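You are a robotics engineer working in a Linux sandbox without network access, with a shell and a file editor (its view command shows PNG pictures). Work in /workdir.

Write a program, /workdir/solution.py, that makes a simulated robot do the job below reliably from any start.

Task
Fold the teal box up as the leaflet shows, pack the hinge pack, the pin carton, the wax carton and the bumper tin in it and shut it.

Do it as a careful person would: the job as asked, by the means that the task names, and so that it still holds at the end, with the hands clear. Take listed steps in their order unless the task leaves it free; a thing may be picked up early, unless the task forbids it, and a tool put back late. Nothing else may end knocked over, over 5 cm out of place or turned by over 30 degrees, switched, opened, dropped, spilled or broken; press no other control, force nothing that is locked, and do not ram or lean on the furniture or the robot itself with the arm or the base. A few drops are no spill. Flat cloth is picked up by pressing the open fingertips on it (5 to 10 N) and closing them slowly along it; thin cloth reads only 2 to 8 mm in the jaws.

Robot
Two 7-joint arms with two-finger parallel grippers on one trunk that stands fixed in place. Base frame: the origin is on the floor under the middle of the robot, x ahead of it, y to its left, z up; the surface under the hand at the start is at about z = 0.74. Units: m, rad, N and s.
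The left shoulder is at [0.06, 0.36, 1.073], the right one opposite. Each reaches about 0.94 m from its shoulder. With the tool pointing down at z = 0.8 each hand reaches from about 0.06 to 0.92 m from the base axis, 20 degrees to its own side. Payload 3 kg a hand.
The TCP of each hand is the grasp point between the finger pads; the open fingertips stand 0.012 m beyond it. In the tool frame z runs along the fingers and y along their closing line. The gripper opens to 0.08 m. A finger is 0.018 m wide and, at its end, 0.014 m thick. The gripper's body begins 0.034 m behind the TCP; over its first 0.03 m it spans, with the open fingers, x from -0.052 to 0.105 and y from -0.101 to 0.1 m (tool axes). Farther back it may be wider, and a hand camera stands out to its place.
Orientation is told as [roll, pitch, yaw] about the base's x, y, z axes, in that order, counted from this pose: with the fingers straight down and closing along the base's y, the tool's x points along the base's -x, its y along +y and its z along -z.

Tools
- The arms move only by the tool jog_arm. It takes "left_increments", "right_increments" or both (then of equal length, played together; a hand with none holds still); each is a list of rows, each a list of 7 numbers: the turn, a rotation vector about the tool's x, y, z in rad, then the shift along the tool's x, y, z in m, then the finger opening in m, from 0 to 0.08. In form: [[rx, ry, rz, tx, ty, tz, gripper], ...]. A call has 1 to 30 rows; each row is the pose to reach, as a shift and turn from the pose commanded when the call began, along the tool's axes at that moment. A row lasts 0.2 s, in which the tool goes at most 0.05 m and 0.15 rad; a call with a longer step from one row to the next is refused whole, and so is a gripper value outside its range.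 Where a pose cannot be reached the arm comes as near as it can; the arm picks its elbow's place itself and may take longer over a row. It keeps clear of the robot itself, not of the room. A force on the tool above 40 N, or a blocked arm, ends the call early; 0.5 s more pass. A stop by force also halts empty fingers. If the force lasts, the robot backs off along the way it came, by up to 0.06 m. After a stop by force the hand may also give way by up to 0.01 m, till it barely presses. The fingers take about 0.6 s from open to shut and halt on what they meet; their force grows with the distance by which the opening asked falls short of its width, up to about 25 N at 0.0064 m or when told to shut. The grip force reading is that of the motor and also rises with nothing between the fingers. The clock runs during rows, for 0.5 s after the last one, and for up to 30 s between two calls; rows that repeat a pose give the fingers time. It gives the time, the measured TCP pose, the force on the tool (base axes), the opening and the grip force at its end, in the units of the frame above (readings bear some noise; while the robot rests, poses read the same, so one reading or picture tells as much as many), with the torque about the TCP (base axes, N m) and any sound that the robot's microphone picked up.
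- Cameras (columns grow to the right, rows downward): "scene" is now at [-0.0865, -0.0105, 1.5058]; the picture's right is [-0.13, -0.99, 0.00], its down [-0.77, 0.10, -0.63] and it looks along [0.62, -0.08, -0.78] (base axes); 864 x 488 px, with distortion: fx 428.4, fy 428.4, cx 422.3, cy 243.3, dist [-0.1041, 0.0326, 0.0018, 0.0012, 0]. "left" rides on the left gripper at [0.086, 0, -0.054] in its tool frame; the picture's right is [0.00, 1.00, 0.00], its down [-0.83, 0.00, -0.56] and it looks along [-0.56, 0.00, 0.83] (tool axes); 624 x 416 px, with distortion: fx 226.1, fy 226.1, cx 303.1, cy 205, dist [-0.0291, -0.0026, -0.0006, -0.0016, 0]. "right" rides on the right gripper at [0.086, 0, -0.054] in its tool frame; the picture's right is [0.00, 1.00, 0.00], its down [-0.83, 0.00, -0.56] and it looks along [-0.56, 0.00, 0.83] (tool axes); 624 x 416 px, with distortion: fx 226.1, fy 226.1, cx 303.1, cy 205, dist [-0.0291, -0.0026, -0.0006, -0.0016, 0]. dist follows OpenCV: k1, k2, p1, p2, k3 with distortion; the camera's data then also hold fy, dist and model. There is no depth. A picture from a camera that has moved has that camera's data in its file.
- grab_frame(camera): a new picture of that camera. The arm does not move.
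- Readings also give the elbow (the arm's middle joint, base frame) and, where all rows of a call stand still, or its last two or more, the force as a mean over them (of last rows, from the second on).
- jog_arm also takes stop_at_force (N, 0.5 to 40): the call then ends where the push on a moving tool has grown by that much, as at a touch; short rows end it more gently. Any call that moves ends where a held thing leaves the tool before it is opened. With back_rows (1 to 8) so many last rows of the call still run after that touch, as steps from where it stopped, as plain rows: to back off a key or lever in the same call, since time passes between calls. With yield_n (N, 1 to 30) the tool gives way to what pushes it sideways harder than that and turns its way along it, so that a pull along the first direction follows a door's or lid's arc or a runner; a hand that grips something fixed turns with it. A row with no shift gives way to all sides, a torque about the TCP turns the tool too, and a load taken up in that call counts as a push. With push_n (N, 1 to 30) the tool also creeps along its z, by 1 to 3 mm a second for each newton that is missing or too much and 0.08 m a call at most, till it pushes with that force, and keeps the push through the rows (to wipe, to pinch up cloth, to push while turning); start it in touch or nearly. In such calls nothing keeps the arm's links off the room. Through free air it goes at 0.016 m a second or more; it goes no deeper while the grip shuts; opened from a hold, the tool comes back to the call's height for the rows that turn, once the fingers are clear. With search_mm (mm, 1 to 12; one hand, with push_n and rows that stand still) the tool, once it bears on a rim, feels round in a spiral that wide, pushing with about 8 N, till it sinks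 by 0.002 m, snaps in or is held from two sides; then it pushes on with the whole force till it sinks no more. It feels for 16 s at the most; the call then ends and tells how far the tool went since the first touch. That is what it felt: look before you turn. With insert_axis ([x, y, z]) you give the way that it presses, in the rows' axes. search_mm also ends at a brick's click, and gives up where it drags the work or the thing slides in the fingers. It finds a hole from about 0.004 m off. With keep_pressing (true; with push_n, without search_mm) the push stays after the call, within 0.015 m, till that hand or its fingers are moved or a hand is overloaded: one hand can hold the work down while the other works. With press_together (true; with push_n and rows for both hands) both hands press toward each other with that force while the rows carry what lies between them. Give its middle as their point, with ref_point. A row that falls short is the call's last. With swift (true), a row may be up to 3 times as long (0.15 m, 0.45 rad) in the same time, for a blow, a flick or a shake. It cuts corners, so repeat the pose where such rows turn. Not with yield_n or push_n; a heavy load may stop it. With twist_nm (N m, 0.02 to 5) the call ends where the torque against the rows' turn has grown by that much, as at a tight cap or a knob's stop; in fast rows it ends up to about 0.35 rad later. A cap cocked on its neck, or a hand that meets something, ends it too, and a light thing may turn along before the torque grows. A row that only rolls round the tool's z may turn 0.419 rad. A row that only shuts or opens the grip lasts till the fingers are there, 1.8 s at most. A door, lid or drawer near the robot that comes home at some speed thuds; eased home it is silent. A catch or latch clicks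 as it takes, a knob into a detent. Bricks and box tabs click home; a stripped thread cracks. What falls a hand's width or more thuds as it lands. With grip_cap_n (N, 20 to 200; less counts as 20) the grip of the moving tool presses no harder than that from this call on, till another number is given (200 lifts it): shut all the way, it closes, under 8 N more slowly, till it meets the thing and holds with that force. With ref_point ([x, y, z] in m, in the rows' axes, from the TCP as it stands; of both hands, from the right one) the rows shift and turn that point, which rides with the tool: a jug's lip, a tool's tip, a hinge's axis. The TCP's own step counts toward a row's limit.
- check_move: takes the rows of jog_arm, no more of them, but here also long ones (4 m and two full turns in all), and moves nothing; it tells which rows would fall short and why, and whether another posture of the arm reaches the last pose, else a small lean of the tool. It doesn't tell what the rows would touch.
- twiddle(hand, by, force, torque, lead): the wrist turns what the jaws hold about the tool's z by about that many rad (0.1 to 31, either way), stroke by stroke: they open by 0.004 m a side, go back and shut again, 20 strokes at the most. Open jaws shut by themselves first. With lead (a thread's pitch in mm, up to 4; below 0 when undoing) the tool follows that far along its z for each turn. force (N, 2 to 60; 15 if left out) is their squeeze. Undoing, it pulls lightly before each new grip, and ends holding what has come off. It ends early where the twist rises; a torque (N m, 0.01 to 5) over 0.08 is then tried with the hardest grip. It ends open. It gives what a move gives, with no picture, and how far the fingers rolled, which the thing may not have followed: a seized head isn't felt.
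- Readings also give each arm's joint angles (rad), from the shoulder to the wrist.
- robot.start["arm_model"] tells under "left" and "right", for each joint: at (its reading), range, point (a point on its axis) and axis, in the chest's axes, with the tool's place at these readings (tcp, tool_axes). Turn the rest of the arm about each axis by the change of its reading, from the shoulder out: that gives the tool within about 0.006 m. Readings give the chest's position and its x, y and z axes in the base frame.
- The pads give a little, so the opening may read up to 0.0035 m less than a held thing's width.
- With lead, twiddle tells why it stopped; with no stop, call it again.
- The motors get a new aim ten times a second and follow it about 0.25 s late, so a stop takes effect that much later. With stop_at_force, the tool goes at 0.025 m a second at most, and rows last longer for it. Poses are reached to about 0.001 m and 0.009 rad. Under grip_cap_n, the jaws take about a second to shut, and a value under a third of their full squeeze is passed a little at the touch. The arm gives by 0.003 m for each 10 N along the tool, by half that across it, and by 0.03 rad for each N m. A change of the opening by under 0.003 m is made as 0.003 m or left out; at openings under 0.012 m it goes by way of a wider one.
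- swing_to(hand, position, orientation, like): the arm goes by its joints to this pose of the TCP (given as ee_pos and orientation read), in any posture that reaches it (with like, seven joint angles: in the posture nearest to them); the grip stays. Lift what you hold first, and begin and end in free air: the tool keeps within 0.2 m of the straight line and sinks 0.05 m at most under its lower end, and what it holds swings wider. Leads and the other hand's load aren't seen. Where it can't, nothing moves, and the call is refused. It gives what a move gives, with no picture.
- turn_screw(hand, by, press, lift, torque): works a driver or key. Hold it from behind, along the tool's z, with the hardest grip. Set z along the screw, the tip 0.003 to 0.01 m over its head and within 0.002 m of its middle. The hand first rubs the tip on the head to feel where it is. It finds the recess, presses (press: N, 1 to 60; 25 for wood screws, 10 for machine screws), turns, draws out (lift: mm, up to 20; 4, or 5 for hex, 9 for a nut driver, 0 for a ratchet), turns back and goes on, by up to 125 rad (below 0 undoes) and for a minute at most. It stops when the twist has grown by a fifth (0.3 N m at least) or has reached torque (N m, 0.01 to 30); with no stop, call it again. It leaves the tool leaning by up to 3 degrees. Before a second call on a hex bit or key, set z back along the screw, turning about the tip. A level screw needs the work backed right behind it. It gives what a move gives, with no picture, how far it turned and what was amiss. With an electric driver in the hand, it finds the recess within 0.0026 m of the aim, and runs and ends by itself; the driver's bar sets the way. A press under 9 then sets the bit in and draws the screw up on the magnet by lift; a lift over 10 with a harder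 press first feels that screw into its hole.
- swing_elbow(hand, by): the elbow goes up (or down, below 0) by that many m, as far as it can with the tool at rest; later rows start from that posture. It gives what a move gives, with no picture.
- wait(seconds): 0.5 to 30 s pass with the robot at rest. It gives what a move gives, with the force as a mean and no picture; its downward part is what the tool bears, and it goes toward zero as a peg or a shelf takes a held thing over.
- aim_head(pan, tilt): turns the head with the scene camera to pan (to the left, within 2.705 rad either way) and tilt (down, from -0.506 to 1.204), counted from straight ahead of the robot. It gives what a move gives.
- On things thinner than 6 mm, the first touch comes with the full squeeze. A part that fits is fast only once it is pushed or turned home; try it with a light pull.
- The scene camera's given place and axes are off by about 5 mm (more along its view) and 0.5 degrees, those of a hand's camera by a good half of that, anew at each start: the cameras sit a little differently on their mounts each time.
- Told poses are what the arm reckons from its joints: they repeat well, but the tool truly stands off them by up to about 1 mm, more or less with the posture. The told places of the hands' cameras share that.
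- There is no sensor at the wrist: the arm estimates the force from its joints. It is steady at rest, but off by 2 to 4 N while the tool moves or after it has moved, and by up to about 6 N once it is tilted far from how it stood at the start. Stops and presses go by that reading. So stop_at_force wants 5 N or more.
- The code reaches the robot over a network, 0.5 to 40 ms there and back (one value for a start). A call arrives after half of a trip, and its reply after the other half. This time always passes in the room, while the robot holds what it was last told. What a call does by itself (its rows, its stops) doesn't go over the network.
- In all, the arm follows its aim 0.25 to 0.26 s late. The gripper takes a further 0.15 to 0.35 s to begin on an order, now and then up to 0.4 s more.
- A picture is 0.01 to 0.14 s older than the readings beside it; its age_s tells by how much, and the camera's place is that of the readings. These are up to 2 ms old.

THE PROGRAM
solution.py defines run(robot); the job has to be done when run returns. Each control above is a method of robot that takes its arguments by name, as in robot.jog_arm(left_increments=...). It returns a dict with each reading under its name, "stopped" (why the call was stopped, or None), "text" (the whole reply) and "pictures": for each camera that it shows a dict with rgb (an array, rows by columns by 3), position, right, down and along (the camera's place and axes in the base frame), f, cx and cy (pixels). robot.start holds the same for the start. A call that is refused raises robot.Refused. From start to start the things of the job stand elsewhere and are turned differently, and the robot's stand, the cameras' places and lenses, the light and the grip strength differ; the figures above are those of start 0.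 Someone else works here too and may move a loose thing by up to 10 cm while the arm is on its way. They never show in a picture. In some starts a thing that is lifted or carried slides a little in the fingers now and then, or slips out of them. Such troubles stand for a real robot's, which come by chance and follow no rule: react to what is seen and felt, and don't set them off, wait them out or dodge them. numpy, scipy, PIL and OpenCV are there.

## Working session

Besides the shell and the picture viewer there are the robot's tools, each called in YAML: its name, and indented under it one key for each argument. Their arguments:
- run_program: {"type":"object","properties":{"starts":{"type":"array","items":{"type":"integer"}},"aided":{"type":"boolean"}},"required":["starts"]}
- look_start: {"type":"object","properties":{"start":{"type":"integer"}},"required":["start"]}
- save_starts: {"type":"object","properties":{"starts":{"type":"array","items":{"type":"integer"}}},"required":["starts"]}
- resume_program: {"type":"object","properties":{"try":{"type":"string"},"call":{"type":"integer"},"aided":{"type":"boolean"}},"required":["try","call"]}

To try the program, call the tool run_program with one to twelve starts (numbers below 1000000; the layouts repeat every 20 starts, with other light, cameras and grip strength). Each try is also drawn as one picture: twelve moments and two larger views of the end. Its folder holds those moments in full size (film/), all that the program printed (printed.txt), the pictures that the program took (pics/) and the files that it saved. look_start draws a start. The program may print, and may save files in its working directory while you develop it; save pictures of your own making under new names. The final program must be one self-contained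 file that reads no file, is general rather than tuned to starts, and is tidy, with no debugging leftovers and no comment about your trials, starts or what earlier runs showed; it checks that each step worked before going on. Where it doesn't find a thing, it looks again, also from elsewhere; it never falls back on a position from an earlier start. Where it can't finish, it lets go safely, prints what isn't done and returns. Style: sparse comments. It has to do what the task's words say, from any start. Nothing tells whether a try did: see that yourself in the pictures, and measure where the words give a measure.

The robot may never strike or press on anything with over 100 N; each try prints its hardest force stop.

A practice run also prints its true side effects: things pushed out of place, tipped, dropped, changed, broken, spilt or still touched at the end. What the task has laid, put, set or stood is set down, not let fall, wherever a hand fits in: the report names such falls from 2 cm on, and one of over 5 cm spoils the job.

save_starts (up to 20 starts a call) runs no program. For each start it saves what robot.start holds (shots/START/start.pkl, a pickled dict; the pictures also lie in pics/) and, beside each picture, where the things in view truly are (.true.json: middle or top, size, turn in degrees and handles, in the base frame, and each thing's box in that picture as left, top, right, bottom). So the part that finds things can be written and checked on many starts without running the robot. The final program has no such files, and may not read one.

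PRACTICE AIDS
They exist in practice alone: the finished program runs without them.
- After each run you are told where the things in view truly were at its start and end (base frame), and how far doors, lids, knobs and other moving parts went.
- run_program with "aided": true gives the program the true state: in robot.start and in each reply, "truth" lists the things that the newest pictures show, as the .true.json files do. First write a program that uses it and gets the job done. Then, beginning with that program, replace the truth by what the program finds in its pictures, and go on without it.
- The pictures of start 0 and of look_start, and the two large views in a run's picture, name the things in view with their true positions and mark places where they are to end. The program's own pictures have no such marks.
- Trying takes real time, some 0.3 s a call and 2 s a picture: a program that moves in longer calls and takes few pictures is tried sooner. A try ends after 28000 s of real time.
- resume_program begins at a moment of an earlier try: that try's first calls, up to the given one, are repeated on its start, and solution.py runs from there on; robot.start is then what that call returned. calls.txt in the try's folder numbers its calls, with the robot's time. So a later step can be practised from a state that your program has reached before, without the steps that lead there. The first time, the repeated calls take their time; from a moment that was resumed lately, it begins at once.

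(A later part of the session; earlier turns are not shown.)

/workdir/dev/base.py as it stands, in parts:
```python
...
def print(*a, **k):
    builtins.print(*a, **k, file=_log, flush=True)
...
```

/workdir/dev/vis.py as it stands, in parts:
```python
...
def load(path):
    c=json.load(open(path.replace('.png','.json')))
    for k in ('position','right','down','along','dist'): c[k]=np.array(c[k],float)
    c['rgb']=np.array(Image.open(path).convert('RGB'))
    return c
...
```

resume_program:
  try: "047_start19"
  call: 327
  aided: true

```text
start 19: the program ran to its end; ended at 548 s after 26 calls; force stops 0; side effects: spares lid is still touched; picture: runs/048_start19/film.png
truly, at the start (base frame, m): teal box middle [0.463, -0.129, 0.741], turned 2.0 degrees; hinge pack middle [0.762, -0.076, 0.75], turned -93.0 degrees; teal box inside top [0.463, -0.127, 0.743], turned 2.0 degrees; pin carton middle [0.67, 0.16, 0.75], turned -141.0 degrees; wax carton middle [0.761, 0.145, 0.749], turned -106.0 degrees; bumper tin middle [0.653, -0.069, 0.75], turned -151.0 degrees; leaflet middle [0.504, 0.347, 0.873], turned 2.0 degrees; teal box right lid wing middle [0.565, 0.096, 0.741], turned to 0.0 degrees (shut 90.0, open 0.0); teal box right front ear middle [0.588, -0.236, 0.741], turned to -0.0 degrees (shut 90.0, open 0.0); teal box lid flap middle [0.451, 0.19, 0.741], turned to 0.0 degrees (shut 90.0, open 0.0); teal box lid middle [0.455, 0.089, 0.741], turned to 0.0 degrees (shut 90.0, open 0.0); teal box inner wall middle [0.47, -0.295, 0.741], turned to -0.0 degrees (shut 90.0, open 0.0); teal box wall top middle [0.469, -0.268, 0.741], turned to -0.0 degrees (shut 90.0, open 0.0); teal box right back ear middle [0.58,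 -0.013, 0.741], turned to 0.0 degrees (shut 90.0, open 0.0); teal box front wall middle [0.467, -0.24, 0.741], turned to -0.0 degrees (shut 90.0, open 0.0); teal box right side middle [0.584, -0.124, 0.741], turned to 0.0 degrees (shut 90.0, open 0.0)
truly, at the end (base frame, m): teal box middle [0.478, -0.214, 0.741], turned -1.0 degrees; hinge pack middle [0.762, -0.076, 0.75], turned -93.0 degrees; pin carton middle [0.67, 0.16, 0.75], turned -141.0 degrees; wax carton middle [0.761, 0.145, 0.749], turned -106.0 degrees; bumper tin middle [0.653, -0.069, 0.75], turned -151.0 degrees; teal box lid flap middle [0.477, -0.286, 0.798], turned to 96.3 degrees (shut 90.0, open 0.0); teal box wall top middle [0.477, -0.297, 0.791], turned to 86.4 degrees (shut 90.0, open 0.0); teal box inner wall middle [0.477, -0.294, 0.767], turned to 92.7 degrees (shut 90.0, open 0.0); teal box front wall middle [0.476, -0.301, 0.766], turned to 89.4 degrees (shut 90.0, open 0.0); teal box lid middle [0.478, -0.205, 0.804], turned to 83.7 degrees (shut 90.0, open 0.0); teal box left front ear middle [0.409, -0.296, 0.766], turned to 89.6 degrees (shut 90.0, open 0.0); teal box left lid wing middle [0.385, -0.21, 0.786], turned to 87.7 degrees (shut 90.0, open 0.0); teal box right side middle [0.574, -0.215, 0.766], turned to 89.4 degrees (shut 90.0, open 0.0); teal box left side middle [0.381, -0.213, 0.766], turned to 89.4 degrees (shut 90.0, open 0.0); teal box back wall middle [0.479, -0.126, 0.766], turned to 86.6 degrees (shut 90.0, open 0.0)
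truly, parts that move: teal box right lid wing turns from 90 (shut) to 0 (open) degrees: 0 at the start, 0 to 91.3 on the way, 91.2 at the end; teal box right front ear turns from 90 (shut) to 0 (open) degrees: -0 at the start, -0 to -0 on the way, -0 at the end; teal box lid flap turns from 90 (shut) to 0 (open) degrees: 0 at the start, 0 to 120.5 on the way, 96.3 at the end; teal box lid turns from 90 (shut) to 0 (open) degrees: 0 at the start, 0 to 91.9 on the way, 83.7 at the end; teal box inner wall turns from 90 (shut) to 0 (open) degrees: -0 at the start, -0 to 93 on the way, 92.7 at the end; teal box wall top turns from 90 (shut) to 0 (open) degrees: -0 at the start, -0 to 86.4 on the way, 86.4 at the end; teal box right back ear turns from 90 (shut) to 0 (open) degrees: 0 at the start, 0 to 90 on the way, 89.3 at the end; teal box front wall turns from 90 (shut) to 0 (open) degrees: -0 at the start, -0 to 89.4 on the way, 89.4 at the end
```

```bash
cd /workdir; cat runs/048*/log.txt; tail -3 runs/048*/calls.txt
```

```text
148 t=516.2 | l p=[ -0.6 -48.  136.4] e=[-0.6 -0.9  0.2] r=0.6 F=[1.0, 1.0, 0.9] g=0.0254/1.4 
       [0.478, -0.21, 0.741] 0.0 0 {'left lid wing': 86.9, 'right lid wing': 91.3, 'lid flap': 115.5, 'lid': 57.2, 'back wall': 90.5}
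154 t=517.1 | l p=[ -0.5 -52.4 123.5] e=[-0.5 -0.   0.4] r=0.4 F=[-1.0, 1.2, 1.4] g=0.0254/0.5 
       [0.478, -0.207, 0.741] 0.0 0 {'left lid wing': 87.1, 'right lid wing': 91.3, 'lid flap': 111.7, 'lid': 63.5, 'back wall': 90.5}
160 t=518.1 | l p=[ -0.4 -57.  109.3] e=[-0.4 -0.6 -0.3] r=0.5 F=[-1.1, 1.0, 2.2] g=0.0283/0.2 
       [0.478, -0.206, 0.741] 0.0 0 {'left lid wing': 87.3, 'right lid wing': 91.3, 'lid flap': 101.3, 'lid': 70.0, 'back wall': 90.5}
166 t=519.1 | l p=[ -0.1 -60.7  95.3] e=[-0.1 -0.2 -0.8] r=0.6 F=[0.3, 1.2, 0.9] g=0.0283/0.1 
       [0.478, -0.206, 0.742] 0.0 0 {'left lid wing': 87.4, 'right lid wing': 91.3, 'lid flap': 97.9, 'lid': 76.0, 'back wall': 90.5}
171 t=520.1 | l p=[ -1.1 -63.5  84.7] e=[-1.1 -0.7 -0. ] r=0.5 F=[0.4, 0.8, 1.0] g=0.0283/0.1 
       [0.478, -0.207, 0.741] 0.0 0 {'left lid wing': 87.5, 'right lid wing': 91.3, 'lid flap': 96.5, 'lid': 80.9, 'back wall': 90.5}
   truth [([0.478, -0.207, 0.741], 0.0, 0)] {'lid flap': 96.5, 'wall top': 86.4, 'inner wall': 92.7, 'front wall': 89.4, 'lid': 80.9, 'left front ear': 89.6, 'left lid wing': 87.5, 'right lid wing': 91.3, 'left side': 89.1, 'right side': 89.1, 'back wall': 90.5}
unvee t=522.2 | l p=[ -0.3 -75.6  88.1] e=[-0.3 -0.7  0.2] r=0.3 F=[-0.4, 1.3, -0.3] g=0.0553/0.1 
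       [0.478, -0.213, 0.741] -1.0 0 {'left lid wing': 87.5, 'right lid wing': 91.3, 'lid flap': 96.4, 'lid': 80.4, 'back wall': 90.5}
175 t=523.6 | l p=[ -0.7 -76.8  78.3] e=[-0.7 -0.6 -0.1] r=0.3 F=[0.2, 0.3, 0.8] g=0.0553/0.0 
       [0.478, -0.213, 0.741] -1.0 0 {'left lid wing': 87.6, 'right lid wing': 91.3, 'lid flap': 96.4, 'lid': 84.7, 'back wall': 90.5}
178 t=524.8 | l p=[ -0.8 -76.9  70.9] e=[-0.8 -0.2 -0.3] r=0.3 F=[-0.1, 0.0, 1.1] g=0.0554/0.0 
       [0.478, -0.213, 0.741] -1.0 0 {'left lid wing': 87.7, 'right lid wing': 91.3, 'lid flap': 96.4, 'lid': 88.3, 'back wall': 90.5}
180 t=525.8 | l p=[ -1.  -77.8  66.7] e=[-1.  -1.   0.2] r=0.3 F=[-0.4, 0.4, 1.7] g=0.0553/0.1 
       [0.477, -0.214, 0.741] -1.0 0 {'left lid wing': 87.8, 'right lid wing': 91.3, 'lid flap': 96.3, 'lid': 90.3, 'back wall': 90.4}
182 t=526.8 | l p=[ -1.  -77.5  63.1] e=[-1.  -0.7  1.4] r=0.3 F=[-0.2, 1.4, 4.4] g=0.0554/0.0 
       [0.477, -0.214, 0.741] -1.0 0 {'left lid wing': 87.9, 'right lid wing': 91.3, 'lid flap': 96.3, 'lid': 91.9, 'back wall': 90.5}
off t=537.5 | l p=[ -0.4 -75.7  90. ] e=[-0.4 -1.2 -0.2] r=0.3 F=[0.2, 0.0, -0.7] g=0.0553/0.1 
       [0.478, -0.214, 0.741] -1.0 0 {'left lid wing': 87.7, 'right lid wing': 91.2, 'lid flap': 96.3, 'lid': 83.6, 'back wall': 86.6}
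   truth [([0.478, -0.214, 0.741], -1.0, 0)] {'lid flap': 96.3, 'wall top': 86.4, 'inner wall': 92.7, 'front wall': 89.4, 'lid': 83.7, 'left front ear': 89.6, 'right lid wing': 91.2, 'left lid wing': 87.7, 'right side': 89.4, 'left side': 89.4, 'back wall': 86.6}
351 537.5 s grab_frame
352 548.0 s wait
353 548.1 s grab_frame
```

```bash
cd /workdir; cat >> dev/base.py <<'E'

class Arm:
    def __init__(s, m):
        s.m = m; s.lo, s.hi = np.array(m['range']).T
        s.ax = np.array(m['axis']); s.ax /= np.linalg.norm(s.ax, axis=1)[:, None]
    def fk(s, q):
        m = s.m; R = np.eye(3); t = np.array([0, 0, 1.073]); ax = []; pt = []
        for a, p, d in zip(s.ax, np.array(m['point']), q - np.array(m['at'])):
            ax.append(R @ a); pt.append(R @ p + t)
            Ri = Rot.from_rotvec(a * d).as_matrix()
            t = t + R @ (p - Ri @ p); R = R @ Ri
        return R @ np.array(m['tcp']) + t, R @ np.array(m['tool_axes']).T, np.array(ax), np.array(pt)
    def natural(s, p, R, yaw):
        b = np.array(s.m['point'][0]); az = np.arctan2(p[1] - b[1], p[0] - b[0])
        q0 = np.array(s.m['at']); P, Q = s.fk(q0)[:2]
        sg = np.sign(s.ax[0][2]); q = q0.copy(); q[0] = sg * az; q[2] = q[4] = 0
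        q[6] = np.clip(s.q7(az, yaw), s.lo[6], s.hi[6])
        for k in range(60):
            P, Q, ax, pt = s.fk(q)
            e = np.r_[p - P, 0.3 * Rot.from_matrix(R @ Q.T).as_rotvec()]
            J = np.vstack([np.cross(ax, P - pt).T, 0.3 * ax.T]); J[:, 2] = 0
            d = J.T @ np.linalg.solve(J @ J.T + 1e-4 * np.eye(6), e)
            q = np.clip(q + d * min(1, 0.2 / max(1e-9, abs(d).max())), s.lo, s.hi)
        return q, np.linalg.norm(e)
    def q7(s, az, yaw): return s.sg * az - s.sg * yaw * D
import pickle
MODEL = pickle.load(open('/workdir/shots/19/start.pkl', 'rb'))['arm_model'] if False else None
E
python3 - <<'E'
import pickle,numpy as np
np.set_printoptions(precision=3,suppress=True)
for s in (19,3):
  S=pickle.load(open(f'/workdir/shots/{s}/start.pkl','rb')); M=S['arm_model']
  for h in M:
    print(h,{k:np.array(v).round(3).tolist() for k,v in M[h].items()})
  print([k for k in S])
E
```

```text
Traceback (most recent call last):
  File "<stdin>", line 6, in <module>
numpy._core._exceptions._UFuncOutputCastingError: Cannot cast ufunc 'multiply' output from dtype('float64') to dtype('bool') with casting rule 'same_kind'
```

```bash
cd /workdir; ls; ls dev; ls runs | tail -5; cat dev/base.py
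```

```text
dev
pics
runs
shots
solution.py
start0
base.py
fold.py
kin.py
sheet.py
vis.py
044_start19
045_start19
046_start19
047_start19
048_start19
import numpy as np
import cv2
from scipy.spatial.transform import Rotation as Rot

R0 = np.diag([-1.0, 1.0, -1.0])
D = np.pi / 180
def rz(a): return Rot.from_euler('z', a * D).as_matrix()
def rx(a): return Rot.from_euler('x', a * D).as_matrix()
def ry(a): return Rot.from_euler('y', a * D).as_matrix()
np.set_printoptions(precision=4, suppress=True, linewidth=200)

class Rig:
    def __init__(s, robot):
        s.r = robot
        s.last = robot.start
        s.cmd = {h: s.pose(h) for h in ('left', 'right')}
        s.grip = {h: robot.start[h + '_grip_width'] for h in ('left', 'right')}
        s.T = {}
        s.note(robot.start)
    def note(s, r):
        for t in r.get('truth', []) or []:
            s.T[t['name']] = t
    def pose(s, h):
        return np.array(s.last[h + '_ee_pos']), Rot.from_euler('xyz', s.last[h + '_orientation']).as_matrix() @ R0
    def force(s, h):
        return np.array(s.last[h + '_force'])
    def move(s, step=0.04, turn=0.13, hold=0, opts=None, **paths):
        n = max(len(v) for v in paths.values()); s.moved = list(paths)
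        cur = {h: (*s.cmd[h], s.grip[h]) for h in paths}
        seq = {h: [] for h in paths}
        for i in range(n):
            tg = {}
            k = 1
            for h, v in paths.items():
                p, R, g = v[min(i, len(v) - 1)]
                p = cur[h][0] if p is None else np.array(p, float)
                R = cur[h][1] if R is None else R
                g = cur[h][2] if g is None else g
                tg[h] = (p, R, g)
                k = max(k, int(np.ceil(np.linalg.norm(p - cur[h][0]) / step - 1e-6)), int(np.ceil(Rot.from_matrix(cur[h][1].T @ R).magnitude() / turn - 1e-6)))
            for h in paths:
                w = Rot.from_matrix(cur[h][1].T @ tg[h][1]).as_rotvec()
                for j in range(1, k + 1):
                    t = j / k
                    seq[h].append((cur[h][0] + t * (tg[h][0] - cur[h][0]), cur[h][1] @ Rot.from_rotvec(t * w).as_matrix(), tg[h][2]))
                cur[h] = tg[h]
        for h in paths:
            seq[h] += [seq[h][-1]] * hold
        N = len(next(iter(seq.values())))
        for a in range(0, N, 30):
            kw = dict(opts or {})
            for h in paths:
                p0, Rc = s.cmd[h]
                kw[h + '_increments'] = [[*map(float, Rot.from_matrix(Rc.T @ R).as_rotvec()), *map(float, Rc.T @ (p - p0)), float(np.clip(g, 0, 0.08))] for p, R, g in seq[h][a:a + 30]]
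            s.last = s.r.jog_arm(**kw)
            short = False
            for h in paths:
                p, R, g = seq[h][a:a + 30][-1]
                s.cmd[h] = (p, R); s.grip[h] = g
                q, Q = s.pose(h)
                if not s.last['stopped'] and 'push_n' not in kw and ('out of reach' in s.last['text'] or np.linalg.norm(q - p) > 0.014 or Rot.from_matrix(Q.T @ R).magnitude() > 0.06):
                    print('SHORT', h, q - p, Rot.from_matrix(Q.T @ R).magnitude(), s.extra()); short = True
            if s.last['stopped'] or short or 'push_n' in kw:
                if s.last['stopped']: print('STOPPED', s.last['stopped'][:160])
                for h in paths: s.cmd[h] = s.pose(h)
                return False
        return True
    def probe(s, **paths):
        kw = {}
        for h, v in paths.items():
            p0, Rc = s.cmd[h]
            kw[h + '_increments'] = [[*map(float, Rot.from_matrix(Rc.T @ R).as_rotvec()), *map(float, Rc.T @ (p - p0)), float(g)] for p, R, g in v]
        return s.r.check_move(**kw)
    def extra(s):
        return [l for l in s.last['text'].split('\n') if not l.startswith(('stopped', 'stops so far', 'clock', 'left_', 'right_', 'chest', 'head', 'left joints', 'right joints'))]
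    def show(s, tag=''):
        o = f"{tag} t={s.last['clock']}"
        for h in s.moved:
            p, R = s.pose(h)
            o += f" | {h[0]} p={np.round(s.B.T@(p-s.o)*1000,1)} e={np.round((p-s.cmd[h][0])*1000,1)} r={np.degrees(Rot.from_matrix(R.T@s.cmd[h][1]).magnitude()):.1f} F={s.last[h+'_force']} g={s.last[h+'_grip_width']}/{s.last[h+'_finger_force']}"
        print(o, s.extra() or '')
    def peek(s, cam='scene'):
        r = s.r.grab_frame(camera=cam)
        s.note(r)
        b = [t for t in r.get('truth', []) if t['name'] == 'teal box']
        print('   truth', [(t['centre'], t['yaw'], t['tilt']) for t in b], {t['name'][9:]: t['now'] for t in r.get('truth', []) if 'now' in t and abs(t['now']) > 0.5})
        return r
    def frame(s):
        b = s.T['teal box']
        s.B = rz(b['yaw']); s.o = np.array([b['centre'][0], b['centre'][1], 0.74])
    def at(s, tip, Rb, g=None, off=(0, 0, 0.012)):
        R = s.B @ Rb @ R0
        return (s.o + s.B @ np.array(tip, float) - R @ np.array(off, float), R, g)

import builtins
_log = open('log.txt', 'w')
def print(*a, **k):
    builtins.print(*a, **k, file=_log, flush=True)
def angles(g, cam, keys):
    r = g.r.grab_frame(camera=cam); g.note(r)
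    T = {t['name'][9:]: t for t in r.get('truth', [])}
    b = g.T['teal box']
    print('      ', b['centre'], b['yaw'], b['tilt'], {k: T[k]['now'] for k in keys if k in T})
FW = ['front wall', 'wall top', 'inner wall', 'left side', 'right side', 'left front ear']

class Arm:
    def __init__(s, m):
        s.m = m; s.lo, s.hi = np.array(m['range']).T
        s.ax = np.array(m['axis']); s.ax /= np.linalg.norm(s.ax, axis=1)[:, None]
    def fk(s, q):
        m = s.m; R = np.eye(3); t = np.array([0, 0, 1.073]); ax = []; pt = []
        for a, p, d in zip(s.ax, np.array(m['point']), q - np.array(m['at'])):
            ax.append(R @ a); pt.append(R @ p + t)
            Ri = Rot.from_rotvec(a * d).as_matrix()
            t = t + R @ (p - Ri @ p); R = R @ Ri
        return R @ np.array(m['tcp']) + t, R @ np.array(m['tool_axes']).T, np.array(ax), np.array(pt)
    def natural(s, p, R, yaw):
        b = np.array(s.m['point'][0]); az = np.arctan2(p[1] - b[1], p[0] - b[0])
        q0 = np.array(s.m['at']); P, Q = s.fk(q0)[:2]
        sg = np.sign(s.ax[0][2]); q = q0.copy(); q[0] = sg * az; q[2] = q[4] = 0
        q[6] = np.clip(s.q7(az, yaw), s.lo[6], s.hi[6])
        for k in range(60):
            P, Q, ax, pt = s.fk(q)
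            e = np.r_[p - P, 0.3 * Rot.from_matrix(R @ Q.T).as_rotvec()]
            J = np.vstack([np.cross(ax, P - pt).T, 0.3 * ax.T]); J[:, 2] = 0
            d = J.T @ np.linalg.solve(J @ J.T + 1e-4 * np.eye(6), e)
            q = np.clip(q + d * min(1, 0.2 / max(1e-9, abs(d).max())), s.lo, s.hi)
        return q, np.linalg.norm(e)
    def q7(s, az, yaw): return s.sg * az - s.sg * yaw * D
import pickle
MODEL = pickle.load(open('/workdir/shots/19/start.pkl', 'rb'))['arm_model'] if False else None
```

```bash
cd /workdir; cat dev/fold.py
```

```text
L = rz(-90); Q = rz(90); I = np.eye(3); H = rx(90)
def locate(g, cam='scene'):
    r = g.peek(cam); g.frame()
    T = {t['name']: t for t in r['truth']}
    return T

def drag(g):
    at = g.at
    g.move(right=[((0.45, -0.55, 0.95), rx(60) @ R0, 0.08)])
    for k in range(4):
        goal = np.array([0.475, -0.205, 0.74])
        if k and abs(g.o[1] - goal[1]) < 0.008: break
        goal[1] += 0.5 * (goal[1] - g.o[1])
        g.move(left=[at((0, 0.2, 0.1), L, 0.08), at((0, 0.2, 0.012), L)])
        g.move(left=[at((0, 0.2, 0.0015), L)], step=0.003)
        g.o = goal; g.B = rz(0)
        g.move(left=[at((0, 0.2, 0.0015), L)], step=0.01, turn=0.04)
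        g.move(left=[at((0, 0.2, 0.05), L), at((0, 0.25, 0.25), L)])
        locate(g)

def tilted(g, s, pivot, rho, tip, Rb, grip=None, dz=0):
    Rr = ry(-s * rho); c = np.array([-s * pivot, 0, 0])
    return g.at(c + Rr @ (np.array(tip, float) - c) + [0, 0, dz], Rr @ Rb, grip)

def side(g, s, pivot, hinge=0.0965, v=0.04, r0=0.02, handle='inner', top=100, hold=0):
    at = g.at
    if handle == 'inner':
        tip = np.array([0, -0.15, 0.0015]); Rh = rx(11) @ H; back = np.array([0, -0.08, 0])
        g.move(right=[at(tip + back + [0, 0, 0.1], H, 0.05), at(tip + back, H), at(tip, H)])
        g.move(right=[(None, None, 0)], hold=3)
        g.move(right=[at(tip + [0, 0, 0.03], Rh)], step=0.02)
    else:
        tip = np.array([0, -0.083, 0.022]); Rh = rx(4); back = np.array([0, 0, 0.07])
        g.move(right=[at(tip + back + [0, 0, 0.05], I, 0.05), at(tip, I)])
        g.move(right=[(None, None, 0)], hold=3)
        g.move(right=[at(tip + [0, 0, 0.015], Rh)], step=0.02)
    g.move(right=[tilted(g, s, pivot, a, tip, Rh, dz=0.02) for a in (15, 30, 45)], step=0.02); g.show('rolled')
    def P(th, rho=0, gr=None, r=r0, dz=0):
        k = pivot + hinge
        return at((s * (-pivot + k * np.cos(rho * D) + r * np.cos(th * D)), v, dz + k * np.sin(rho * D) + 0.0015 + r * np.sin(th * D)), ry(s * (90 - th)) @ L, gr)
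    g.move(left=[P(60, 45, 0.08, 0.11, dz=0.02)]); g.peek('left')
    g.move(left=[P(60, 45, dz=0.02)], step=0.02)
    g.move(left=[(None, None, 0)], hold=3); g.show('clamp'); g.peek()
    g.move(right=[(None, None, 0.07)], hold=3)
    g.move(right=[tilted(g, s, pivot, 45, tip + back, Rh, dz=0.02)])
    g.move(left=[P(60, 45)] + [P(75 - a / 3, a) for a in np.arange(40, -1, -5)], step=0.015); g.show('down')
    g.move(left=[P(a) for a in np.linspace(75, top, 6)], hold=1); g.show('rolled'); g.peek()
    if hold: g.r.wait(seconds=hold)
    g.move(left=[P(a) for a in np.linspace(top, 72, 5)] + [P(72, gr=0.08)], hold=4)
    g.move(left=[P(72, r=0.1), at((0, 0.25, 0.25), L)])
    locate(g)

def press(g, v, depth=0.004, u=0):
    at = g.at
    g.move(left=[at((u, v, 0.1), L, 0.08), at((u, v, 0.012), L)])
    g.move(left=[at((u, v, -depth), L)], step=0.003); g.show('press')

def unpress(g):
    p, R = g.cmd['left']
    g.move(left=[(p + [0, 0, 0.012], None, None)], step=0.004)
    g.move(left=[(p + [0, 0, 0.1], None, None)])

def crease_side(g, s, v=0.03, hinge=0.0965, r=0.034, z0=0.015, hand='right', R=Q):
    at = g.at
    def F(u, z): return at((s * (u + 0.014), v, z), R, 0)
    def A(th): return F(hinge + r * np.cos(th * D) + 0.0015 * np.sin(th * D), 0.0015 + r * np.sin(th * D) - 0.0015 * np.cos(th * D))
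    mv = lambda pts, **k: g.move(**{hand: pts}, **k)
    mv([F(hinge + 0.05, 0.1), F(hinge + 0.05, z0)])
    mv([F(hinge + 0.03, z0), F(hinge + 0.005, r - 0.002)] + [A(a) for a in (95, 110, 125)], step=0.015)
    mv([A(a) for a in (135, 143)], step=0.005); g.show('creased')
    g.r.wait(seconds=8); g.peek()
    mv([A(a) for a in (125, 110, 95)] + [F(hinge + 0.03, r), F(hinge + 0.03, 0.1)], step=0.015)
    g.cmd[hand] = g.pose(hand)

def ear(g, s, e, top=140, r=0.036):
    at = g.at
    def A(a, z=0.014, gap=0):
        d = np.array([-s * np.sin(a * D), e * np.cos(a * D)]); n = np.array([s * np.cos(a * D), e * np.sin(a * D)])
        k = np.clip(n / 0.3, -1, 1) * [0.009, 0.014]
        c = np.array([s * 0.098, e * 0.0833]) + r * d + n * (0.0015 + gap) + k
        return at((c[0], c[1], z), I, 0)
    g.move(right=[A(0, 0.08, 0.018), A(0, gap=0.018)])
    g.move(right=[A(a) for a in np.linspace(0, 60, 7)], step=0.015, hold=1); g.show('ear60'); g.peek()
    g.move(right=[A(a) for a in np.linspace(70, top, 8)], step=0.015, hold=1); g.show('ear')
    g.r.wait(seconds=8); g.peek()
    g.move(right=[A(a) for a in np.linspace(top, 65, 5)] + [A(65, 0.08)], step=0.02)

def air(g, s, hinge, v, anchor, tip, Rh, top=120, r=0.02, sag=0.0, hold=8):
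    hp = np.array([s * hinge, v, 0.0015 - sag])
    def R_(rho, gr=None):
        Rr = ry(-s * rho)
        return g.at(anchor + Rr @ (tip - hp), Rr @ Rh, gr)
    def L_(rho, th, gr=None, r=r):
        a = rho + th
        return g.at(anchor + r * np.array([s * np.cos(a * D), 0, np.sin(a * D)]), ry(s * (90 - a)) @ L, gr)
    g.move(right=[R_(0), R_(55)], step=0.03); g.show('rolled')
    g.move(left=[L_(55, 5, 0.08, 0.09)]); g.peek('left')
    g.move(left=[L_(55, 5)], step=0.02)
    g.move(left=[(None, None, 0)], hold=3); g.show('clamp'); g.peek()
    T = np.linspace(0, 1, 12)[1:]
    g.move(left=[L_(55 - 45 * t, 5 + (top - 5) * t) for t in T], right=[R_(55 - 45 * t) for t in T]); g.show('folded')
    g.r.wait(seconds=hold); g.peek()
    g.move(left=[L_(10, a) for a in np.linspace(top, 0.6 * top, 6)] + [L_(10, 0.6 * top, 0.06)], hold=3)
    g.move(left=[L_(10, 0.6 * top, r=0.09)]); g.peek()

def session(g):
    at = g.at
    tip = np.array([0, -0.15, 0.0015]); Rh = rx(11) @ H; back = np.array([0, -0.08, 0])
    g.move(right=[at(tip + back + [0, 0, 0.1], H, 0.05), at(tip + back, H), at(tip, H)])
    g.move(right=[(None, None, 0)], hold=3)
    g.move(right=[at(tip + [0, 0, 0.03], Rh), at(tip + [0, 0, 0.2], Rh)], step=0.02)
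    air(g, -1, 0.0965, 0.04, np.array([-0.05, 0.08, 0.25]), tip, Rh, sag=0.008)
    air(g, 1, 0.0965, 0.04, np.array([0.02, 0.08, 0.25]), tip, Rh, sag=0.008)
    g.move(left=[at((0, 0.28, 0.3), L)])
    g.move(right=[at(tip + [0, 0, 0.15], Rh), at(tip + [0, 0, 0.03], Rh), at(tip, H)], step=0.02)
    g.move(right=[(None, None, 0.05)], hold=3)
    g.move(right=[at(tip + back, H), at(tip + back + [0, 0, 0.15], H)])
    locate(g)

def ear(g, s, e, top=135, r=0.04, z=0.024, hand='right', y0=90, hold=8):
    at = g.at
    def A(a, z=z, gr=None, du=0):
        d = np.array([-s * np.sin(a * D), e * np.cos(a * D)])
        c = np.array([s * (0.0965 + du), e * 0.0833]) + r * d
        return at((c[0], c[1], z), rz(y0 + s * e * a), gr)
    mv = lambda pts, **k: g.move(**{hand: pts}, **k)
    mv([A(0, 0.075, 0.04, 0.004), A(0, du=0.004)])
    mv([A(0), A(0, gr=0)], hold=2); g.show('clamp')
    mv([A(a) for a in np.linspace(0, top, 20)], hold=1); g.show('ear')
    g.r.wait(seconds=hold); g.peek()
    mv([A(a) for a in np.linspace(top, 84, 8)] + [A(84, gr=0.02)], hold=2)
    mv([A(84, 0.075)])

def front(g, grab=0.0175):
    at = g.at
    def K(a, b, gr=None, t=grab):
        # a: wall angle, b: angle of the roll
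        B = np.array([-0.0865 - 0.0525 * np.cos(a * D), 0.0015 + 0.0525 * np.sin(a * D)])
        p = B + (t + 0.0035) * np.array([-np.cos((a + b) * D), np.sin((a + b) * D)])
        return at((0, p[0], p[1]), rx(90 - a - b), gr)
    p, R, _ = K(0, 0, t=0.1)
    g.move(right=[(p + [0, 0, 0.1], R, 0.05), K(0, 0, t=0.1), K(0, 0)])
    g.move(right=[(None, None, 0)], hold=2); g.show('clamp')
    g.move(right=[K(22 * t, 103 * t) for t in np.linspace(0, 1, 20)], hold=1); g.show('roll'); g.peek()
    g.r.wait(seconds=6)
    g.move(right=[K(22 + 48 * t, 103 - 43 * t) for t in np.linspace(0, 1, 9)], hold=1); g.show('wall'); g.peek()
    g.move(right=[K(a, 60) for a in np.linspace(70, 42, 6)] + [K(42, 60, 0.03)], hold=2)
    g.move(right=[K(42, 60, t=0.07)]); g.peek()
    def F(v, z, lean, gap=0.04):
        return at((0, v, z), rx(lean), gap, off=(0, gap / 2, 0.012))
    g.move(right=[F(-0.16, 0.12, 30), F(-0.15, 0.066, 30)])
    for w in [(-0.09, 0.066, 30), (-0.07, 0.063, 30), (-0.055, 0.057, 30), (-0.051, 0.038, 15), (-0.05, 0.02, 0)]:
        ok = g.move(right=[F(*w)], step=0.008, turn=0.06); g.show('fork'); g.peek()
        if not ok: return
    for gap in (0.03, 0.02, 0.013):
        g.move(right=[at((0, -0.089 + gap / 2, 0.02), I)]); g.move(right=[(None, None, gap)], hold=1); g.show('close')
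    g.move(right=[at((0, -0.083, 0.02), I, 0)], hold=2); g.show('shut'); g.peek()
    g.move(right=[(None, None, 0.04)], hold=2)
    g.move(right=[at((0, -0.083, 0.1), I)]); g.peek('right'); g.peek()

def hold_ears(g, v=0.092):
    at = g.at
    g.move(left=[at((0, v, 0.11), L, 0.08), at((0, v, 0.06), L)])
    for gap, z in ((0.08, 0.049), (0.074, 0.046), (0.068, 0.043), (0.064, 0.038)):
        g.move(left=[at((0, v, z), L, gap)], step=0.003, hold=1); g.show('ears'); g.peek('left')

def fork(g):
    at = g.at
    def F(v, z, lean, gap=0.04):
        return at((0, v, z), rx(lean), gap, off=(0, gap / 2, 0.012))
    for w in [(-0.09, 0.066, 30), (-0.07, 0.063, 30), (-0.057, 0.057, 30), (-0.054, 0.045, 20), (-0.052, 0.036, 10)]:
        ok = g.move(right=[F(*w)], step=0.008, turn=0.06); g.show('fork'); g.peek('right')
        if not ok: return
    for gap, z in ((0.032, 0.03), (0.024, 0.025), (0.016, 0.02), (0.01, 0.015)):
        g.move(right=[at((0, -0.0885 + gap / 2, z), rx(0), gap)], step=0.003, hold=2); g.show('close'); g.peek('right')
    for z in (0.008, 0.003):
        g.move(right=[at((0, -0.083, z), I)], step=0.002); g.show('palm'); g.peek('right')
    g.move(right=[at((0, -0.083, 0.008), I, 0.03)], hold=2); g.show('open'); g.peek('right')

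def hold_side(g, s=1, v=0.05, lean=20):
    at = g.at; R = rx(-lean) @ L
    g.move(left=[at((s * 0.1, v + 0.02, 0.09), R, 0.04), at((s * 0.1, v, 0.018), R), at((s * 0.0965, v, 0.018), R)])
    g.move(left=[(None, None, 0)], hold=3)
    g.move(left=[at((s * 0.0962, v, 0.014), R)], step=0.002); g.show('hold')

def front2(g, u=0.03, gap=0.04):
    at = g.at
    def O(a, b, lean, r=0.036):
        B = np.array([-0.0865 - 0.0491 * np.cos(a * D), 0.0015 + 0.0491 * np.sin(a * D)]); c = (a + b) * D
        p = B + r * np.array([-np.cos(c), np.sin(c)]) - 0.0015 * np.array([np.sin(c), np.cos(c)])
        return at((u, p[0], p[1]), rx(lean), gap, off=(0, gap / 2 + 0.014, 0.012))
    def F(v, z, lean, gap=gap):
        return at((u, v, z), rx(lean), gap, off=(0, gap / 2, 0.012))
    p, R, _ = O(-8, 0, 90)
    g.move(right=[(p + [0, -0.06, 0.15], R, gap), (p + [0, -0.06, 0], R, gap), (p, R, gap)])
    g.move(right=[O(a, 0, np.interp(a, [20, 90], [90, 45])) for a in np.linspace(0, 90, 13)], step=0.015); g.show('wall'); angles(g, 'right', FW)
    for b in (25, 45, 60):
        g.move(right=[O(90, b, 45 - b / 4)], step=0.005); g.show('b%d' % b); angles(g, 'right', FW)
    for v, z in ((-0.06, 0.06), (-0.057, 0.056), (-0.056, 0.052), (-0.056, 0.048), (-0.056, 0.044)):
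        g.move(right=[F(v - 0.008, z + 0.003, 30), F(v, z + 0.002, 30), F(v - 0.008, z + 0.001, 30), F(v, z, 30)], step=0.004); g.show('wiggle'); angles(g, 'right', FW)

LW = ['left lid wing', 'right lid wing', 'lid flap', 'lid', 'back wall']
def air2(g, d, hp, anchor, tip, rho0, rho1, Rl, top=120, r=0.022, hold=2):
    """d: outward direction of the panel, hp: point on its hinge."""
    d = np.array(d, float); ax = np.cross(d, [0, 0, 1]); hp = np.array(hp, float); anchor = np.array(anchor, float)
    T = lambda a: Rot.from_rotvec(ax * a * D).as_matrix()
    def R_(rho): return g.at(anchor + T(rho) @ (tip - hp), T(rho))
    def L_(a, gr=None, r=r): return g.at(anchor + r * T(a) @ d, T(a - 90) @ Rl, gr)
    g.move(right=[R_(0), R_(rho0)], step=0.03); g.show('rolled')
    g.move(left=[L_(rho0, 0.08, 0.09)]); angles(g, 'left', LW)
    g.move(left=[L_(rho0)], step=0.02)
    g.move(left=[(None, None, 0)], hold=3); g.show('clamp'); angles(g, 'left', LW)
    S = np.linspace(0, 1, 14)[1:]
    g.move(left=[L_(rho0 + (rho1 + top - rho0) * t) for t in S], right=[R_(rho0 + (rho1 - rho0) * t) for t in S]); g.show('folded')
    g.r.wait(seconds=hold); angles(g, 'left', LW); g.peek()
    g.move(left=[L_(rho1 + a) for a in np.linspace(top, 0.58 * top, 6)] + [L_(rho1 + 0.58 * top, 0.06)], hold=3)
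    g.move(left=[L_(rho1 + 0.58 * top, r=0.09)]); angles(g, 'left', LW)

def crease(g, d, hp, Rl, end=0.02, hold=8, inner=0.048, depth=0.004):
    d = np.array(d, float); ax = np.cross(d, [0, 0, 1]); hp = np.array(hp, float)
    T = lambda a: Rot.from_rotvec(ax * a * D).as_matrix()
    def P(lean, gap, z):
        c = hp - (inner + 0.0135) * d + [0, 0, z]
        return g.at(c + T(lean) @ d * (0.014 + gap / 2), T(lean) @ Rl, gap)
    g.move(left=[P(15, 0.08, 0.09), P(15, 0.08, 0.012)])
    g.move(left=[P(15, 0.08, 0.003 - depth)], step=0.003); g.show('pin'); angles(g, 'left', LW)
    G = np.arange(0.076, end - 1e-6, -0.004)
    for part in np.array_split(G, 4):
        g.move(left=[P(np.interp(x, [0.05, 0.08], [24, 15]), x, 0.003 - depth) for x in part], hold=1); g.show('crease'); angles(g, 'left', LW)
    g.r.wait(seconds=hold)
    g.move(left=[P(24, x, 0.003 - depth) for x in np.arange(end, 0.0641, 0.004)], hold=1); angles(g, 'left', LW)
    g.move(left=[P(24, 0.064, 0.012), P(24, 0.064, 0.09)]); angles(g, 'left', LW)

def unit(a): return np.array([0, np.cos(a * D), np.sin(a * D)])
def corner(th):
    return np.array([0, 0.0865, 0.0015]) + 0.0491 * unit(min(th, 90)) + 0.163 * unit(th)
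def behind(g, K, th, beta, a=0.025, gap=0.08, off=0.0, u=0):
    tip = K - a * unit(th) + (0.0015 + off) * unit(th - 90) - gap / 2 * unit(beta - 90) + [u, 0, 0]
    return g.at(tip, rx(beta - 90), gap)

def raise_back(g, tip):
    at = g.at; e = np.array([0, -0.088, 0])
    def tray(t): return at(e + rx(t) @ (tip - e) + [0, 0, 0.003 * min(1, t / 10)], rx(t))
    def K(t, th): return e + rx(t) @ (np.array([0, 0.0865, 0.0015]) - e) + 0.2121 * unit(th)
    g.move(left=[at((0, 0.36, 0.36), I, 0.08)])
    g.move(right=[tray(t) for t in np.linspace(0, 45, 8)]); angles(g, 'right', LW)
    g.move(left=[behind(g, K(45, 42), 42, 20, -0.06, off=0.025), behind(g, K(45, 42), 42, 20, 0.025, off=0.025)]); g.show('behind'); angles(g, 'left', LW)
    S = np.linspace(0, 1, 16)
    g.move(left=[behind(g, K(45 - 45 * t, 42 + 50 * t), 42 + 50 * t, 20 + 45 * t) for t in S], right=[tray(45 - 45 * t) for t in S]); g.show('up')
    g.r.wait(seconds=8); angles(g, 'left', LW); g.peek()
    g.move(left=[behind(g, K(0, th), th, th - 27) for th in np.linspace(90, 50, 8)] + [behind(g, K(0, 50), 50, 23, -0.06, off=0.01)]); angles(g, 'left', LW)

def tip_back(g, tip, top=90, hold=8):
    at = g.at; e = np.array([0, 0.0865, 0.0015])
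    def tray(t): return at(e + rx(-t) @ (tip - e) + [0, 0, 0.001 * min(1, t / 10)], rx(-t))
    for t0 in range(0, top, 15):
        g.move(right=[tray(t) for t in np.linspace(t0, t0 + 15, 4)[1:]]); g.show('t%d' % (t0 + 15)); print(g.last['right_ft_torque']); angles(g, 'right', LW + ['front wall', 'left back ear', 'right back ear', 'right side'])
    g.r.wait(seconds=hold); g.peek()
    g.move(right=[tray(t) for t in np.linspace(top, 0, 19)]); angles(g, 'right', LW)

def vee(g, th, phi, a=0.02, c=0.02, u=0):
    K = corner(th)
    b = K - a * unit(th) + 0.0015 * unit(th - 90); f = K + c * unit(th + phi) + 0.0015 * unit(th + phi - 90)
    e = b - f
    return g.at((b + f) / 2 + [u, 0, 0], rx(np.degrees(np.arctan2(e[2], e[1]))), np.linalg.norm(e))
```

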